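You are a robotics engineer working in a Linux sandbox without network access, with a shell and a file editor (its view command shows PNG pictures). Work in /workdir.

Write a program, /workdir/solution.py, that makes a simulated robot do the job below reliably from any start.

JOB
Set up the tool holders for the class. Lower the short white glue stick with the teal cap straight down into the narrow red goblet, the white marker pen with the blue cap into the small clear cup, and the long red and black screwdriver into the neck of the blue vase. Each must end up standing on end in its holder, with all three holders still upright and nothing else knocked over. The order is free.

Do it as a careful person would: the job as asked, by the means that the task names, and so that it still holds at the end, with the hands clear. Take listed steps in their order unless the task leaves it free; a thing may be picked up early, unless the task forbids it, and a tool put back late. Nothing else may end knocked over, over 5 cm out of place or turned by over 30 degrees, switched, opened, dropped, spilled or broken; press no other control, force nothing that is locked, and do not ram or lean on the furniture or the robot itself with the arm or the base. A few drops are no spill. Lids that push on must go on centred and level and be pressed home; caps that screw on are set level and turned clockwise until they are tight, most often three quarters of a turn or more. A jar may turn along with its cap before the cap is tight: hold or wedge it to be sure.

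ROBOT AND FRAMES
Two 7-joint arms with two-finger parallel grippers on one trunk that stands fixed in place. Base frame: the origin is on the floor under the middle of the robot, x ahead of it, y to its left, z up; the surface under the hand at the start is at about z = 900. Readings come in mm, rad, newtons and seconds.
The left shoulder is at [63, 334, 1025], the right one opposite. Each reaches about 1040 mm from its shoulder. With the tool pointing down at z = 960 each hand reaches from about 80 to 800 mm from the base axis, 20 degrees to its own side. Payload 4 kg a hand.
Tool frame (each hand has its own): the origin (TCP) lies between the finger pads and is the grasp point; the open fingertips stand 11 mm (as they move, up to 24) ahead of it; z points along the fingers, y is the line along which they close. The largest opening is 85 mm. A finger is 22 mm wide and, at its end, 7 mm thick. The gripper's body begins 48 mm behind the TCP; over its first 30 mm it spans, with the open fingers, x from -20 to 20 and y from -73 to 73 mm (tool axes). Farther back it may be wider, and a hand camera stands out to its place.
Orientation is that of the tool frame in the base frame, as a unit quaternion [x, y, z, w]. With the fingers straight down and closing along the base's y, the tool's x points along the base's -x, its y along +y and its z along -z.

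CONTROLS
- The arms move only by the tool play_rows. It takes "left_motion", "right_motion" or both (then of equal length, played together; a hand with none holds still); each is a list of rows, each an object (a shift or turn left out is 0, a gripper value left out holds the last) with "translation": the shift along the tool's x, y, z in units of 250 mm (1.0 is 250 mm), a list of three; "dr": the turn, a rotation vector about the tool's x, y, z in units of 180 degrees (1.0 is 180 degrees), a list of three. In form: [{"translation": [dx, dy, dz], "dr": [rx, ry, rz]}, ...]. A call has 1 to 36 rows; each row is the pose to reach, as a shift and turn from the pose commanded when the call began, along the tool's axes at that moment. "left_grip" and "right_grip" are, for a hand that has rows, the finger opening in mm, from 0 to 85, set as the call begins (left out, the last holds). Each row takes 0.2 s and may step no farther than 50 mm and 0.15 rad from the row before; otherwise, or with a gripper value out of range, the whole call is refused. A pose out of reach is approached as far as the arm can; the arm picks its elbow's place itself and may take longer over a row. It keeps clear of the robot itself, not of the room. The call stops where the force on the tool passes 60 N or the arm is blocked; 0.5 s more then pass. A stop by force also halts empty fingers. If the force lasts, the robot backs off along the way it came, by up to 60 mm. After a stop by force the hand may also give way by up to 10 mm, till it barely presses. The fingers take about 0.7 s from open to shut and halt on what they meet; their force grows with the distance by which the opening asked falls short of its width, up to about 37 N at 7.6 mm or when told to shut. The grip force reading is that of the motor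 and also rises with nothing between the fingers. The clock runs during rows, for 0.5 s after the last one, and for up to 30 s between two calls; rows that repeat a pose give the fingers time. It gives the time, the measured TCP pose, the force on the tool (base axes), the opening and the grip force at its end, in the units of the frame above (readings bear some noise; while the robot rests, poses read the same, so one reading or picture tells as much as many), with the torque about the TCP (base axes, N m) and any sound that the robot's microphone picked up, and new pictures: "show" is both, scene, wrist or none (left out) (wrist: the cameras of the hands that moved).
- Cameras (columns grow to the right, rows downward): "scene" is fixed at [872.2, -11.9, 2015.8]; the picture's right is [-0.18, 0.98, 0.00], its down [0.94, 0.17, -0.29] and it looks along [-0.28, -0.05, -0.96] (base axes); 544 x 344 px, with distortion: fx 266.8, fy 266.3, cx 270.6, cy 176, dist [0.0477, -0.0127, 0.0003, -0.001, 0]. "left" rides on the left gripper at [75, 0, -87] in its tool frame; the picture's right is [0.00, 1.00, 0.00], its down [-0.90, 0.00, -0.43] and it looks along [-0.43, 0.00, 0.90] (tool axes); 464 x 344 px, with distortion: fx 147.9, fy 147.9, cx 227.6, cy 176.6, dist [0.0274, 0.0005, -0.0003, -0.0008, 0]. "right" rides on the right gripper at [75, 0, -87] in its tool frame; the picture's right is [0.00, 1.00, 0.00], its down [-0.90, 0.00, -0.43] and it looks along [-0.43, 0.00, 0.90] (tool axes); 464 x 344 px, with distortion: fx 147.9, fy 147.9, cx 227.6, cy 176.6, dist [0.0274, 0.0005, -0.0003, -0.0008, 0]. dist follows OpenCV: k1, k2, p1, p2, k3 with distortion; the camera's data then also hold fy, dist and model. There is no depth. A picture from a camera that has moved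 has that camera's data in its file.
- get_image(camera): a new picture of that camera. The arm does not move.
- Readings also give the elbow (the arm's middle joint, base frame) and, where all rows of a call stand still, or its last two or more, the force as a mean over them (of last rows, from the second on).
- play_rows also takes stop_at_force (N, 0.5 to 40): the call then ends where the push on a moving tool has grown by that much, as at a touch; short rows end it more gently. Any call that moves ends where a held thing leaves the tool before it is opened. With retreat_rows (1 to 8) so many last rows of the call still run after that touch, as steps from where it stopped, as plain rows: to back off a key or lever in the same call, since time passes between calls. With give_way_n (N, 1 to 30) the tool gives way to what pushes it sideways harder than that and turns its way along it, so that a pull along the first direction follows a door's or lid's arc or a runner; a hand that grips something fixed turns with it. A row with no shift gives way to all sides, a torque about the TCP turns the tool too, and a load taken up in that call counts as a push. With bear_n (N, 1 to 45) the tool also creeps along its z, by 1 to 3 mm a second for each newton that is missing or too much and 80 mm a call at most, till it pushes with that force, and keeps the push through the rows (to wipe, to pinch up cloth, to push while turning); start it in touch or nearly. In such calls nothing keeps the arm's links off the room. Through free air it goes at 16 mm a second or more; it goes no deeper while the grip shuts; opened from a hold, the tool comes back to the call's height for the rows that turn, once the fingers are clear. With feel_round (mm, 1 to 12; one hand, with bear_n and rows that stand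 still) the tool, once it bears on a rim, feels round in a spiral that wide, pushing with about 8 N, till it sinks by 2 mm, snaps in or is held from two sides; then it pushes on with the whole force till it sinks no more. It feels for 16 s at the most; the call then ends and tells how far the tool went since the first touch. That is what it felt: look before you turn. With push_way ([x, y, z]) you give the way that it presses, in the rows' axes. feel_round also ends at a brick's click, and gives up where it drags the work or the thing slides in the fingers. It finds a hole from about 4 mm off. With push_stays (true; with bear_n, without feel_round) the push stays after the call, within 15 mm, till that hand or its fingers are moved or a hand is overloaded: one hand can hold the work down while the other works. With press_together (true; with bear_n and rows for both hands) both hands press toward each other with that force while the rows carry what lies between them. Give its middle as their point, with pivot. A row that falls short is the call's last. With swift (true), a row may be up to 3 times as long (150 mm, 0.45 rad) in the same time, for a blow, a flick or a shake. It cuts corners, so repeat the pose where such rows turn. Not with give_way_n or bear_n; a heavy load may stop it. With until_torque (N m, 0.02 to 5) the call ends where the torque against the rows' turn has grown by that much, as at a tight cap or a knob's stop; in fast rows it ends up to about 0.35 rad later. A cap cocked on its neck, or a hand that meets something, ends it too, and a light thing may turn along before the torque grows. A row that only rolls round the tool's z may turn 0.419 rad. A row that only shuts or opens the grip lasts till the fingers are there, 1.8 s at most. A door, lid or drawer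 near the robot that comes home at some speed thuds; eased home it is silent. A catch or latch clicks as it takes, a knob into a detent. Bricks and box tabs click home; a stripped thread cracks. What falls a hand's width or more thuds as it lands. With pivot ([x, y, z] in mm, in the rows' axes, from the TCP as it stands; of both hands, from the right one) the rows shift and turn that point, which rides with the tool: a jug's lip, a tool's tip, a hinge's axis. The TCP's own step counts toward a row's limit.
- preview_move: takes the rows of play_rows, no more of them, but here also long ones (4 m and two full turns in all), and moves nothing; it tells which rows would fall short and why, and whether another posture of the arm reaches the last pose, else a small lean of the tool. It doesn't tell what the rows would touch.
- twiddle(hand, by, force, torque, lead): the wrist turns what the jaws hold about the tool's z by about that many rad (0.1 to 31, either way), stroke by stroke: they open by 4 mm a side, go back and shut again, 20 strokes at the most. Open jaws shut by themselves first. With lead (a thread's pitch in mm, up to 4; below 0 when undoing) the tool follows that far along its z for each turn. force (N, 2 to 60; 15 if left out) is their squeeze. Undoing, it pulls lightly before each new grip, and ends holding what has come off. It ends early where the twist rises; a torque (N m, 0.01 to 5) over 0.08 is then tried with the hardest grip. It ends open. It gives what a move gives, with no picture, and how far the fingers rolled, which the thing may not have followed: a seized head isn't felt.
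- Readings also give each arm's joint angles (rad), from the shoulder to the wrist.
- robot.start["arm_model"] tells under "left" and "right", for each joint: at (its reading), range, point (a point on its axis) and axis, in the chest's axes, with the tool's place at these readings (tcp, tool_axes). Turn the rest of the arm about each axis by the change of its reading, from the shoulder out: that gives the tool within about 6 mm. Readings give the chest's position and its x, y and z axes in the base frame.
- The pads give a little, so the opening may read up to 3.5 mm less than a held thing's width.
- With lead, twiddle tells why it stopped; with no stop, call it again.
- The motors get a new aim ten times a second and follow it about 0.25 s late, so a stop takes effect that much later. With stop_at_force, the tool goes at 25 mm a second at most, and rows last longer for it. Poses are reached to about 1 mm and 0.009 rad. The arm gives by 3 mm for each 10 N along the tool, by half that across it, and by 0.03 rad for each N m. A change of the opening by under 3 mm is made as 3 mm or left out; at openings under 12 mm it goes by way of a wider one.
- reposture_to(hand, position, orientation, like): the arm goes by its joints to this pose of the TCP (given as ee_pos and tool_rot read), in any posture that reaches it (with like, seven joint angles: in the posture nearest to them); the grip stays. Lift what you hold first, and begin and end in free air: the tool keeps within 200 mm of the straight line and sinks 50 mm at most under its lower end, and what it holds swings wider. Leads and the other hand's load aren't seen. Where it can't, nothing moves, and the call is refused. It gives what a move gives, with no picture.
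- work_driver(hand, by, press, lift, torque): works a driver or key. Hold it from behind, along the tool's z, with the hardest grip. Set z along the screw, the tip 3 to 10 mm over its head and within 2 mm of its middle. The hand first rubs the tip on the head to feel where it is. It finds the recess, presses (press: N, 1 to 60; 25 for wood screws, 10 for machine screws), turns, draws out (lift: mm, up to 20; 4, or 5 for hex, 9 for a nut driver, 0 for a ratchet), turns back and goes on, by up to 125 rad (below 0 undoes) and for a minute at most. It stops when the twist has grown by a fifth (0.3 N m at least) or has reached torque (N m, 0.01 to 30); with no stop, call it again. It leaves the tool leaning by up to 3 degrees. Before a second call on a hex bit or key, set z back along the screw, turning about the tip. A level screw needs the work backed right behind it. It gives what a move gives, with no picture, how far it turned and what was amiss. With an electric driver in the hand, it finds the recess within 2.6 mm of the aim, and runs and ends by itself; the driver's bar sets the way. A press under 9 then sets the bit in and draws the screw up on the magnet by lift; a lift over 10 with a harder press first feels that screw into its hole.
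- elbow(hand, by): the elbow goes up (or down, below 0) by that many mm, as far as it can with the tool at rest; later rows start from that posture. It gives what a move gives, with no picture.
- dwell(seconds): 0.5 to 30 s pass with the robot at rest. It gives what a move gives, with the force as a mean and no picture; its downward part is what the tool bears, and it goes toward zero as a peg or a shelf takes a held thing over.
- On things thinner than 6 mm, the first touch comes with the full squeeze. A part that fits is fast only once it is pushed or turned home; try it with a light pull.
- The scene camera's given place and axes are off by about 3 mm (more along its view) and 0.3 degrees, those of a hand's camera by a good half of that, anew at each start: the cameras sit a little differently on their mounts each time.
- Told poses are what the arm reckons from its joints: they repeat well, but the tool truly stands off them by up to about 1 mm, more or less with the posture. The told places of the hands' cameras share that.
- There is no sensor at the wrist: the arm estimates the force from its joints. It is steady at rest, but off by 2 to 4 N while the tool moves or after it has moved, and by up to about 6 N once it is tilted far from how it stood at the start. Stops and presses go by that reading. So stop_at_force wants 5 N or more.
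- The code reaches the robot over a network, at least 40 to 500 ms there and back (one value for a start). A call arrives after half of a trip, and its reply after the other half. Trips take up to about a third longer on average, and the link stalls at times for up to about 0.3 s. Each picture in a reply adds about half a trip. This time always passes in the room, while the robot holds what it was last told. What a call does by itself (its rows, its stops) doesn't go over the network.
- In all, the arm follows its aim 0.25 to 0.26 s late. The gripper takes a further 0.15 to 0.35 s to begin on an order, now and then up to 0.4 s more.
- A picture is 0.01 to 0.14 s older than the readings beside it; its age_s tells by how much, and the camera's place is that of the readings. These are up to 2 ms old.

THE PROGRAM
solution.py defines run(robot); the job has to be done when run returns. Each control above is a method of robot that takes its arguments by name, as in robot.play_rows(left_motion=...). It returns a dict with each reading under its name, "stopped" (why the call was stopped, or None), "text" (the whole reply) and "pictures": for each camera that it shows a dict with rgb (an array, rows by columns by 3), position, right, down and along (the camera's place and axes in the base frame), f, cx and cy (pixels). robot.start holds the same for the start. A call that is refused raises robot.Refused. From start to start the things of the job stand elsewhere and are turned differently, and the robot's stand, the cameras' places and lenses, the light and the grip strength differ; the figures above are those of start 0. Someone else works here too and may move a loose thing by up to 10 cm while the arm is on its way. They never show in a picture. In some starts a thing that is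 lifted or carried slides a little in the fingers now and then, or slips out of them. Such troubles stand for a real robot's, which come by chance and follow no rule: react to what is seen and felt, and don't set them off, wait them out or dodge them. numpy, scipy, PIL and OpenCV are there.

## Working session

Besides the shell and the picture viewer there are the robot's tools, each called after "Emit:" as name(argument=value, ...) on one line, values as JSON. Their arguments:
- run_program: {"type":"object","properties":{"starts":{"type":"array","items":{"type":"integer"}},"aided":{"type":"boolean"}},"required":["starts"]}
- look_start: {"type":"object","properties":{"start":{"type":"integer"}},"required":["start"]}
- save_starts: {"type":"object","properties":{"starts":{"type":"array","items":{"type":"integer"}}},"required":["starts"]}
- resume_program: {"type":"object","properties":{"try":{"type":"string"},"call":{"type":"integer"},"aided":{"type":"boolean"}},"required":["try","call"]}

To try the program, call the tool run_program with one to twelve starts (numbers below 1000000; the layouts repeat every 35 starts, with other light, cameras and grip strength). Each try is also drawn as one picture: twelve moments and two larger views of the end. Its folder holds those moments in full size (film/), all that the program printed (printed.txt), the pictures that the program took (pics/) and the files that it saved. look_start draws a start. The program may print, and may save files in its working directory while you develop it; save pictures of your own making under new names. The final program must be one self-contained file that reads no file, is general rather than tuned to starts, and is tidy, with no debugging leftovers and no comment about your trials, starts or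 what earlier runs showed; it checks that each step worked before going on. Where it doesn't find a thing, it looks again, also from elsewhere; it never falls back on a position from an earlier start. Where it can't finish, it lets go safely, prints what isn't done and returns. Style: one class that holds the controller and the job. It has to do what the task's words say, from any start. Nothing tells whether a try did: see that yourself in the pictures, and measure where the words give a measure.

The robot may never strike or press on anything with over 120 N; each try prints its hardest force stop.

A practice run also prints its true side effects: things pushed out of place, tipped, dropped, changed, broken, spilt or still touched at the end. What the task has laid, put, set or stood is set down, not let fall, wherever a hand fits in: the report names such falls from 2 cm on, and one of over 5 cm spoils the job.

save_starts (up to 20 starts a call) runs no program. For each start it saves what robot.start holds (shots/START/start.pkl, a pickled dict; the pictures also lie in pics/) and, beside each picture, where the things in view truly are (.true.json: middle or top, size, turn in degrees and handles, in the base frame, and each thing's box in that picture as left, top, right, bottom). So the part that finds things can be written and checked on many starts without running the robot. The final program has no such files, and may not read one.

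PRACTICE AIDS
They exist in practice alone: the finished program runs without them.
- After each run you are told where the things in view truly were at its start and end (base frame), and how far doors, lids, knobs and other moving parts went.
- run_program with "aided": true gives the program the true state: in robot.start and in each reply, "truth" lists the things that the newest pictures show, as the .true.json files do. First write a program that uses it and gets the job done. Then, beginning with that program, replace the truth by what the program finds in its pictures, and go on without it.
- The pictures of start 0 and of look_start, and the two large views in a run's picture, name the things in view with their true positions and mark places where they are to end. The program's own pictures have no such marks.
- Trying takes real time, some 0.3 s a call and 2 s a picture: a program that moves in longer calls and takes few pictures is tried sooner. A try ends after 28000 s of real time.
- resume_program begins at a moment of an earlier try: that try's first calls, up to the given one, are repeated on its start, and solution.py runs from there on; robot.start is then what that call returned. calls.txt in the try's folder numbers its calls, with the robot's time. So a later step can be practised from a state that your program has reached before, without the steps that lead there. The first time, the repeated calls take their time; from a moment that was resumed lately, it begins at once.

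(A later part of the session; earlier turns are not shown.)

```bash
s=s.replace("    return Record(pose=now, score=score, sighted=sighted)","    return Record(pose=now, score=score, sighted=sighted, support=(score - SHAPES[name].chance) * np.sqrt(sighted))")
s=s.replace("The result has the pose, its score (0 to 1) and how many whole contours' worth was in sight.","The result has the pose, its score (0 to 1), how many whole contours' worth was in sight, and\n    how far the two together put it beyond chance.")
s=s.replace('''    for ways, height in resting_axes(name):
        spots = cells + UP * (height + key * ways[0, 2])''','''    for rest in SHAPES[name].rests:
        ways = {"standing": UP[None], "inverted": -UP[None], "lying": lying_axes(name, 36)}[rest]
        spots = cells + UP * point_at(bench_pose(name, 0, ways[0]), key)''')
s=s.replace("        fits[-1].rough = scores[best]\n","")
s=s.replace("& (depth > 15)\n","& (depth > 15) & (points[:, 2] > view.floor)\n")
s=s.replace('''        seen = sample(view.valid, pixels[0]) * sample(view.valid, pixels[1])
''','''        seen = sample(view.valid, pixels[0]) * sample(view.valid, pixels[1])
        seen *= feet[:, 2] + np.outer(s, axes[:, 2]) > view.floor
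''')
s=s.replace('''    if holder != "cup":
        views = [without(view, thing_parts(holder, holder_pose, 1)) for view in views]
    mouth, room = point_at(holder_pose, length_of(holder)), radius_at(holder, length_of(holder)) - 9
''','''    mouth, room = point_at(holder_pose, length_of(holder)), radius_at(holder, length_of(holder)) - 9
    views = [Record(**{**vars(view), "floor": mouth[2] - 12}) for view in views]
''')
open('/workdir/src/d_find.py','w').write(s)
s=open('/workdir/src/z_dev.py').read()
s=s.replace("            r=getattr(s.r,k)(**a)\n","""            try: r=getattr(s.r,k)(**a)
            except s.Refused as e: print('  !! REFUSED',k,e,_r(_D.job.joints(_D.job.hand),2),_r(a.get('like',0),2),_r(a.get('position',0)));raise
""")
s=s.replace("load=j.load and","mount=j.mounts.get(c,UP*0).copy(),load=j.load and")
s=s.replace("print('  !!',k,r.get('stopped'),ex,","print('  !!',k,(r.get('stopped') or '')[:70],[l for l in ex if not l.startswith('stopped')],")
s=s.replace("_D.job.opening(_D.job.hand)","_D.job.opening()").replace("s.opening(s.hand)","s.opening()")
a=s.index("_wrap(HolderJob,'stands_at'");b=s.index("_wrap(HolderJob,'plan'")
s=s[:a]+'''_wrap(HolderJob,'stays',lambda r,s,n,v:(_tb.extract_stack()[-3].name not in('review','locate') or not r) and print('  stays',n,r,_fl(),_err(n,_D.last.pose),'moved %.1f'%moved(n,s.poses[n],_D.last.pose)) or _fl())
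_wrap(_G,'mount_error',lambda r,v:print(' mount',_r(r,1)))
_wrap(HolderJob,'find_way',lambda r,s,g:s.load and print('  carry',_r(forward(s.arms[s.hand],r)[0]),'dq %.1f'%abs(g-s.joints(s.hand)).max()))
_wrap(HolderJob,'advance',lambda r,s,*a:print('advanced',a[0],a[0] in s.done))
def _pl(r,s,n,*a,**k):
    if _tb.extract_stack()[-3].name=='plan_turning' and (r is None or r.goal.pose[1][2]**2>.9): return
    if r is None: print(' plan',n,None); return
    print(' plan',n,r.hand,'hold %.0f'%((r.tcp+12*r.frame[:,2]-s.poses[n][0])@s.poses[n][1]),'h%.0f p%.0f x%.1f'%(np.degrees(heading_of(r.frame[:,2])),np.degrees(np.arcsin(-np.clip(r.frame[2,2],-1,1))),r.frame[2,0]),r.goal.into,_r(r.goal.pose[0]),'cost %.1f'%r.cost)
'''+s[b:]
s=s.replace("if k or np.linalg.norm(e)>2:","if np.linalg.norm(e)>2:")
s=s.replace("('Setback','CRASH','Not done','!!')","('Setback','CRASH','Not done','REFUSED')").replace("l[:150]","l[:110]")
open('/workdir/src/z_dev.py','w').write(s)
s=open('/workdir/dev.py').read()
s=s.replace("def load(run):","""def view_of(D,p):
    if p['cam']!='scene' and 'mount' in p: p=dict(p,position=p['position']+Rotation.from_quat(p['state'][p['cam']+'_tool_rot']).apply(p['mount']))
    return make_view(p,robot_parts(D['arms'],p['state'],p['cam']))
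def load(run):""").replace("V=[make_view(p,robot_parts(D['arms'],p['state'],p['cam'])) for","V=[view_of(D,p) for")
s=s.replace("    j.bare=D.get","    j.parked={h:np.array(D['pics'][3]['state'][h+'_joint angles']) for h in HANDS}\n    j.bare=D.get")
open('/workdir/dev.py','w').write(s)
s=open('/workdir/show.py').read()
s=s.replace("make_view(p,robot_parts(D['arms'],p['state'],p['cam']))","view_of(D,p)")
open('/workdir/show.py','w').write(s)
E
./build.sh dev
cat > t1.py <<'E'
exec(open('dev.py').read())
np.set_printoptions(linewidth=200,suppress=True)
for run in('009_start1','009_start2','009_start3'):
  for pair in PAIRS:
    j,D=job_at(run,27);t=time.time()
    p=j.plan(pair[0],j.holder_goals(*pair))
    if not p: print(run,pair,None);continue
    j.hand=p.hand;pose=j.poses.pop(pair[0]);j.reading=dict(j.reading);j.reading[p.hand+'_joint angles']=p.top;j.reading[p.hand+'_width']=p.width
    j.load=Record(name=pair[0],grip=((pose[0]-p.tcp)@p.frame,pose[1]@p.frame),width=p.width)
    st=j.put_stances(p.hand,j.load,p.goal);b=(st.cost+CARRYING*abs(st.top-p.top).max(1)).argmin();t1=time.time()
    w=j.find_way(st.top[b])
    print(run,pair[0],p.hand,round(p.cost,1),np.degrees(np.arcsin([-p.frame[2,2],-st.frame[b][2,2]])).round(),abs(st.top[b]-p.top).max().round(1),forward(j.arms[p.hand],np.vstack([p.top,w]))[0].round().astype(int).tolist(),'%.1f %.1f'%(t1-t,time.time()-t1))
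E
python3 t1.py
```

```text
1397 solution.py
009_start1 glue stick right 3.8 [40. 40.] 0.5 [[681, -77, 1065], [723, -4, 1151], [775, -70, 1158]] 0.8 0.0
009_start1 marker right 6.3 [80. 10.] 1.2 [[507, -77, 998], [485, -45, 1063], [462, -12, 1101], [440, 21, 1127], [417, 53, 1125]] 0.7 0.0
009_start1 screwdriver right 5.0 [60. 30.] 0.9 [[433, -251, 998], [338, -266, 1120], [294, -322, 1204], [301, -418, 1251]] 0.5 0.0
009_start2 glue stick right 5.1 [20. 20.] 0.6 [[740, 40, 1062], [803, -5, 1129], [866, -51, 1160], [928, -96, 1153]] 0.6 0.0
009_start2 marker left 5.2 [70. 20.] 1.1 [[609, 35, 999], [553, 105, 1126], [492, 110, 1169], [425, 50, 1129]] 0.8 0.0
009_start2 screwdriver right 3.3 [50. 40.] 0.9 [[439, -167, 997], [496, -252, 1095], [505, -336, 1165], [491, -419, 1223], [430, -501, 1254]] 0.6 0.0
009_start3 glue stick right 4.2 [30. 30.] 0.6 [[732, 85, 1066], [792, 47, 1201], [853, 10, 1156]] 0.7 0.0
009_start3 marker right 4.7 [60. 30.] 1.0 [[681, -36, 999], [584, 22, 1127], [492, 14, 1172], [406, -58, 1133]] 0.6 0.0
009_start3 screwdriver left 5.7 [50. 40.] 1.1 [[337, -110, 997], [350, -143, 1167], [363, -176, 1253], [376, -209, 1255]] 0.5 0.0
```

```bash
cd /workdir && ls && wc -l src/*.py && cat build.sh
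```

```text
__pycache__
b1.txt
b2.txt
build.sh
cupobs.pkl
dev.py
grid.py
j_job_v1.txt
lib.py
lst.py
lst2.py
mont.py
pics
prof.py
rect.py
runs
shots
show.py
solution.py
src
start0
t1.py
t_bundle.py
t_cal.py
t_cup.py
t_cupdata.py
t_find.py
view
   70 src/a_head.py
  206 src/b_geo.py
  126 src/c_view.py
   34 src/collect.py
  233 src/d_find.py
   86 src/e_stereo.py
  608 src/j_job.py
   68 src/z_dev.py
 1431 total
#!/bin/bash
# build.sh dev|final
cd /workdir
if [ "$1" = final ]; then cat src/[a-y]_*.py > solution.py; else cat src/[a-z]_*.py > solution.py; fi
python3 -c "import solution" && wc -l solution.py
```

```bash
cd /workdir && cat src/a_head.py src/b_geo.py
```

```text
"""Stands a glue stick, a marker pen and a screwdriver on end in their holders.

Lengths are in mm and angles in rad, in the base frame unless said otherwise. Every thing of the
job is a solid of revolution; its pose is the pair (foot, axis), and s runs from foot to top.
"""
from itertools import product
from types import SimpleNamespace as Record

import cv2
import numpy as np
from scipy import ndimage
from scipy.spatial import cKDTree
from scipy.spatial.distance import cdist
from scipy.spatial.transform import Rotation

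TABLE = 900.0
UP = np.array([0.0, 0.0, 1.0])
HANDS = {"left": 1, "right": -1}

# outline: (s, radius) from foot to top; bands: (s where the band ends, its colour).
SHAPES = {
    "glue stick": Record(outline=[(0, 12.1), (96, 12.1)],
                         bands=[(59, "white"), (96, "teal")],
                         key=82, chance=0.35, holds=(89,), rests=("standing", "lying"), lying_slope=0),
    "marker": Record(outline=[(0, 6.8), (8, 8.5), (134, 8.9)],
                     bands=[(8, "blue"), (86, "white"), (134, "blue")],
                     key=110, chance=0.3, holds=(106, 28), rests=("lying",), lying_slope=0),
    "screwdriver": Record(outline=[(0, 1.2), (6, 2.9), (95.5, 2.9), (96, 5), (99, 10), (105, 12.7), (117, 11.6),
                                   (135, 15), (155, 16.3), (188, 16.3), (195, 14), (200, 5.5)],
                          bands=[(95.7, "steel"), (121.5, "coral"), (183.5, "black"), (200, "coral")],
                          key=108, chance=0.3, holds=(160,), rests=("lying",), lying_slope=0),
    "goblet": Record(outline=[(0, 24), (8, 26.5), (18, 24.7), (32, 13.5), (48, 18.3), (95, 26.3), (122, 31.8)],
                     bands=[(122, "red")],
                     key=45, chance=0.35, holds=(32, 60, 85), rests=("standing", "inverted", "lying"), lying_slope=0.045),
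    "cup": Record(outline=[(0, 26.5), (85, 36.3)],
                  bands=[(85, "clear")],
                  key=8, chance=0.35, holds=(), rests=("standing",), lying_slope=0.1),
    "vase": Record(outline=[(0, 29), (15, 39.5), (30, 46), (45, 48.2), (60, 43.8), (80, 31.4), (100, 18.3),
                            (120, 12.5), (135, 13.8), (153, 19)],
                   bands=[(153, "navy")],
                   key=100, chance=0.2, holds=(), rests=("standing",), lying_slope=0),
}

# Middle and spread of log(R/G), log(B/G) and log(brightness), less those of the bench's wood.
# Steel and clear plastic have no tone of their own: they show as greyer than what is behind them.
TONES = {
    "teal": ((-0.90, 0.46, -0.45), (0.28, 0.20, 0.55)),
    "white": ((-0.24, 0.47, 0.10), (0.14, 0.16, 0.32)),
    "blue": ((-0.47, 0.93, -0.42), (0.16, 0.22, 0.55)),
    "navy": ((-0.55, 1.58, -0.75), (0.25, 0.40, 0.90)),
    "red": ((1.65, 0.15, -0.15), (0.55, 0.28, 0.80)),
    "coral": ((0.49, 0.40, -0.12), (0.22, 0.15, 0.45)),
    "black": ((-0.16, 0.42, -0.98), (0.14, 0.16, 0.38)),
}
GREY = np.float32([-0.5, 1, 0])

# Each tool, its holder, and how high above the bench the tool's lower end comes to rest in it.
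PAIRS = [("glue stick", "goblet", 43), ("marker", "cup", 5), ("screwdriver", "vase", 36)]

CAMERA = np.array([75.0, 0.0, -87.0])
PINCH = np.array([0.0, 0.0, 12.0])
MOST_FALL = 14
CARRYING = 1.2
LEAST_GAP = 10
PICK_RISE = 70
SPARE_OPENING = 22
RELEASE = 14
CELL = 7.0
MAP_CORNER = np.array([-250, -1200, TABLE])
MAP_SIZE = (215, 343, 85)


# ---------------------------------------------------------------- geometry

def unit(v):
    v = np.asarray(v, float)
    return v / np.maximum(np.linalg.norm(v, axis=-1, keepdims=True), 1e-9)


def level(heading):
    """The level unit vector with this heading."""
    return np.stack([np.cos(heading), np.sin(heading), np.zeros_like(heading, float)], -1)


def heading_of(v):
    return np.arctan2(v[..., 1], v[..., 0])


def tool_frame(heading, pitch, side=1):
    """Tool axes for fingers that point `pitch` below level; side 1 has the camera on top."""
    heading, pitch, side = np.broadcast_arrays(heading, pitch, side)
    cos, sin = np.cos(pitch)[..., None], np.sin(pitch)[..., None]
    z = level(heading) * cos - UP * sin
    x = (level(heading) * sin + UP * cos) * side[..., None]
    return np.stack([x, np.cross(z, x), z], -1)


def combinations(*values):
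    return [grid.ravel() for grid in np.meshgrid(*values, indexing="ij")]


def length_of(name):
    return SHAPES[name].outline[-1][0]


def radius_at(name, s):
    return np.interp(s, *zip(*SHAPES[name].outline))


def width_at(name, s):
    """The opening at which fingers close on the thing there."""
    return 2 * radius_at(name, s + np.array([-11, 0, 11])).max()


def lying_axes(name, count):
    slope = SHAPES[name].lying_slope
    return level(np.arange(count) * 2 * np.pi / count) * np.cos(slope) + UP * np.sin(slope)


def bench_pose(name, middle, axis):
    """The pose in which the thing touches the bench with this axis and its middle over this place."""
    s, radius = np.array(SHAPES[name].outline, float).T
    height = (radius * np.hypot(*axis[:2]) - s * axis[2]).max()
    return np.append((middle - axis * s[-1] / 2)[:2], TABLE + height), axis


def point_at(pose, s):
    return pose[0] + np.multiply.outer(s, pose[1])


def middle_of(name, pose):
    return point_at(pose, length_of(name) / 2)


def moved(name, before, after):
    """How far the end of the thing that moved most lies apart in two poses."""
    ends = [0, length_of(name)]
    return np.linalg.norm(point_at(after, ends) - point_at(before, ends), axis=1).max()


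def distance_to(name, pose, points):
    """About how far the points lie outside the thing."""
    offset = points - pose[0]
    s = offset @ pose[1]
    inside = np.clip(s, 0, length_of(name))
    out = np.sqrt(np.maximum((offset ** 2).sum(-1) - s ** 2, 0)) - radius_at(name, inside)
    return np.hypot(np.maximum(out, 0), s - inside)


# ---------------------------------------------------------------- the arm's model

def make_arm(model, chest):
    axes = unit(model["axis"])
    arm = Record(at=np.array(model["at"]), limits=np.array(model["range"]).T, axes=axes,
                 points=np.array(model["point"]) + chest, tcp=np.array(model["tcp"]) + chest,
                 frame=Rotation.from_matrix(np.array(model["tool_axes"]).T).as_matrix(),
                 cross=np.array([np.cross(np.eye(3), axis) for axis in axes]))
    tcp, frame, joints, axes = (value[0] for value in forward(arm, np.zeros(7)))
    arm.signs = np.sign(axes.sum(1))
    arm.zero_frame = frame
    arm.shoulder = np.array([*joints[0, :2], joints[1, 2]])
    arm.links = np.diff([joints[1, 2], joints[3, 2], joints[5, 2], tcp[2]])
    return arm


def forward(arm, q):
    """TCP, tool axes, joint places and joint axes for rows of joint angles."""
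    turn = (np.atleast_2d(q) - arm.at)[:, :, None, None]
    frame, shift = np.tile(np.eye(3), (len(turn), 1, 1)), 0
    joints, axes = [], []
    for j, cross in enumerate(arm.cross):
        joints.append(frame @ arm.points[j] + shift)
        axes.append(frame @ arm.axes[j])
        frame = frame @ (np.eye(3) + np.sin(turn[:, j]) * cross + (1 - np.cos(turn[:, j])) * (cross @ cross))
        shift = joints[-1] - frame @ arm.points[j]
    return frame @ arm.tcp + shift, frame @ arm.frame, np.stack(joints, 1), np.stack(axes, 1)


def settle(arm, q, tcp, frame, rounds=4):
    """Moves the joint angles the least way to the poses (with no frame: places); also tells which are reached."""
    for left in range(rounds, -1, -1):
        at, axes_now, joints, axes = forward(arm, q)
        turn = 0 * at if frame is None else Rotation.from_matrix(frame @ axes_now.transpose(0, 2, 1)).as_rotvec()
        error = np.hstack([(tcp - at) / 300, turn])
        if left:
            slope = np.concatenate([np.cross(axes, at[:, None] - joints) / 300, axes * (0.1 if frame is None else 1)], 2)
            normal = slope.transpose(0, 2, 1) @ slope + 0.002 * np.eye(6)
            q = np.clip(q + (slope @ np.linalg.solve(normal, error[..., None]))[..., 0],
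                        arm.limits[0] + 0.06, arm.limits[1] - 0.06)
    return q, np.linalg.norm(error, axis=1) < 0.003


def postures(arm, tcp, frame):
    """Elbow-up joint angles that reach the poses, and the index of the pose that each reaches."""
    upper, fore, hand = arm.links
    index, swivel, flip = combinations(np.arange(len(tcp)), np.radians([0, -20, 20, -45, 45]), [1, -1])
    reach = tcp[index] - hand * frame[index, :, 2] - arm.shoulder
    span = np.linalg.norm(reach, axis=1, keepdims=True)
    along = reach / span
    normal = unit(np.cross(UP, along))
    normal = normal * np.cos(swivel)[:, None] + np.cross(along, normal) * np.sin(swivel)[:, None]
    cos = np.clip((upper ** 2 + span ** 2 - fore ** 2) / (2 * upper * span), -1, 1)
    first = along * cos + np.cross(along, normal) * np.sqrt(1 - cos ** 2)
    second = unit(reach - upper * first)

    def ball(m, sign):
        return [np.arctan2(sign * m[:, 1, 2], sign * m[:, 0, 2]), sign * np.arccos(np.clip(m[:, 2, 2], -1, 1)),
                np.arctan2(sign * m[:, 2, 1], -sign * m[:, 2, 0])]

    shoulder, elbow = (np.stack([np.cross(normal, z), normal, z], -1) for z in (first, second))
    wrist = elbow.transpose(0, 2, 1) @ frame[index] @ arm.zero_frame.T
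    bend = np.arccos(np.clip((first * second).sum(1), -1, 1))
    q = np.stack([*ball(shoulder, np.where(shoulder[:, 2, 0] > 0, -1, 1)), bend, *ball(wrist, flip)], 1) * arm.signs
    fits = (bend > 0.3) & ((q > arm.limits[0] + 0.08) & (q < arm.limits[1] - 0.08)).all(1)
    q, index = q[fits], index[fits]
    if len(q):
        q, fits = settle(arm, q, tcp[index], frame[index], 3)
        q, index = q[fits], index[fits]
    return q, index


def fingertip(opening):
    """How far the fingertips stand ahead of the TCP."""
    return np.sqrt(57.5 ** 2 - (opening / 2 - 5.5) ** 2) - 33


def hand_balls(opening):
    """Balls (x, y, z, radius in the tool frame) that cover the wrist, the camera and the gripper's body."""
    balls = [(0, 0, -310, 60), (0, 0, -260, 52), (0, 0, -215, 50), (0, 0, -175, 50), (0, 0, -140, 46),
             (0, 0, -110, 44), (72, 0, -100, 26), (50, 0, -125, 30), (0, 0, -80, 38)]
    for side in (1, -1):
        balls += [(0, side * (41 + opening / 9), -64, 26), (0, side * 35, -90, 28),
                  (0, side * (opening / 2 + 14), fingertip(opening) - 47, 19)]
    return np.array(balls, float)


def finger_balls(opening):
    return np.array([(x, side * (opening / 2 + 3.5), fingertip(opening) - back, 5.5)
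                     for side in (1, -1) for x in (-7, 7) for back in (4, 14, 25)])


def load_balls(name, grip):
    s = np.linspace(5, length_of(name) - 5, 8)
    return np.c_[point_at(grip, s), radius_at(name, s) + 2]


def arm_balls(arm, q, tool_balls):
    """Middles and radii of the balls that cover the whole arm, for rows of joint angles."""
    tcp, frame, joints, _ = forward(arm, q)
    part = np.linspace(0, 1, 6)[:, None]
    middles = [joints[:, None, 1] * (1 - part[1:]) + joints[:, None, 3] * part[1:],
               joints[:, None, 3] * (1 - part[1:-1]) + joints[:, None, 5] * part[1:-1],
               tcp[:, None] + tool_balls[:, :3] @ frame.transpose(0, 2, 1)]
    return np.concatenate(middles, 1), np.r_[[58] * 4, 68, [54] * 4, tool_balls[:, 3]]


def tool_poses(grip, pose):
    """The tool's poses, all round the thing's axis, that give it this pose when it is held so.

    A grip is the thing's pose in the tool frame.
    """
    def axes(axis, closing):
        third = unit(np.cross(axis, closing))
        return np.stack(np.broadcast_arrays(axis, np.cross(third, axis), third), -1)

    first = unit(np.cross(pose[1], UP if abs(pose[1][2]) < 0.9 else [1, 0, 0]))
    closing = Rotation.from_rotvec(np.outer(np.radians(np.arange(0, 360, 12)), pose[1])).apply(first)
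    frames = axes(pose[1], closing) @ axes(grip[1], [0, 1, 0]).T
    frames = frames[frames[:, 2, 2] < 0.05]
    return pose[0] - frames @ grip[0], frames


def fingertip_height(tcp, frame, opening):
    """How high the lowest corner of the fingers is above the bench."""
    return (tcp[..., 2] + frame[..., 2, 2] * fingertip(opening) - abs(frame[..., 2, 0]) * 11
            - abs(frame[..., 2, 1]) * (opening / 2 + 7) - TABLE)
```

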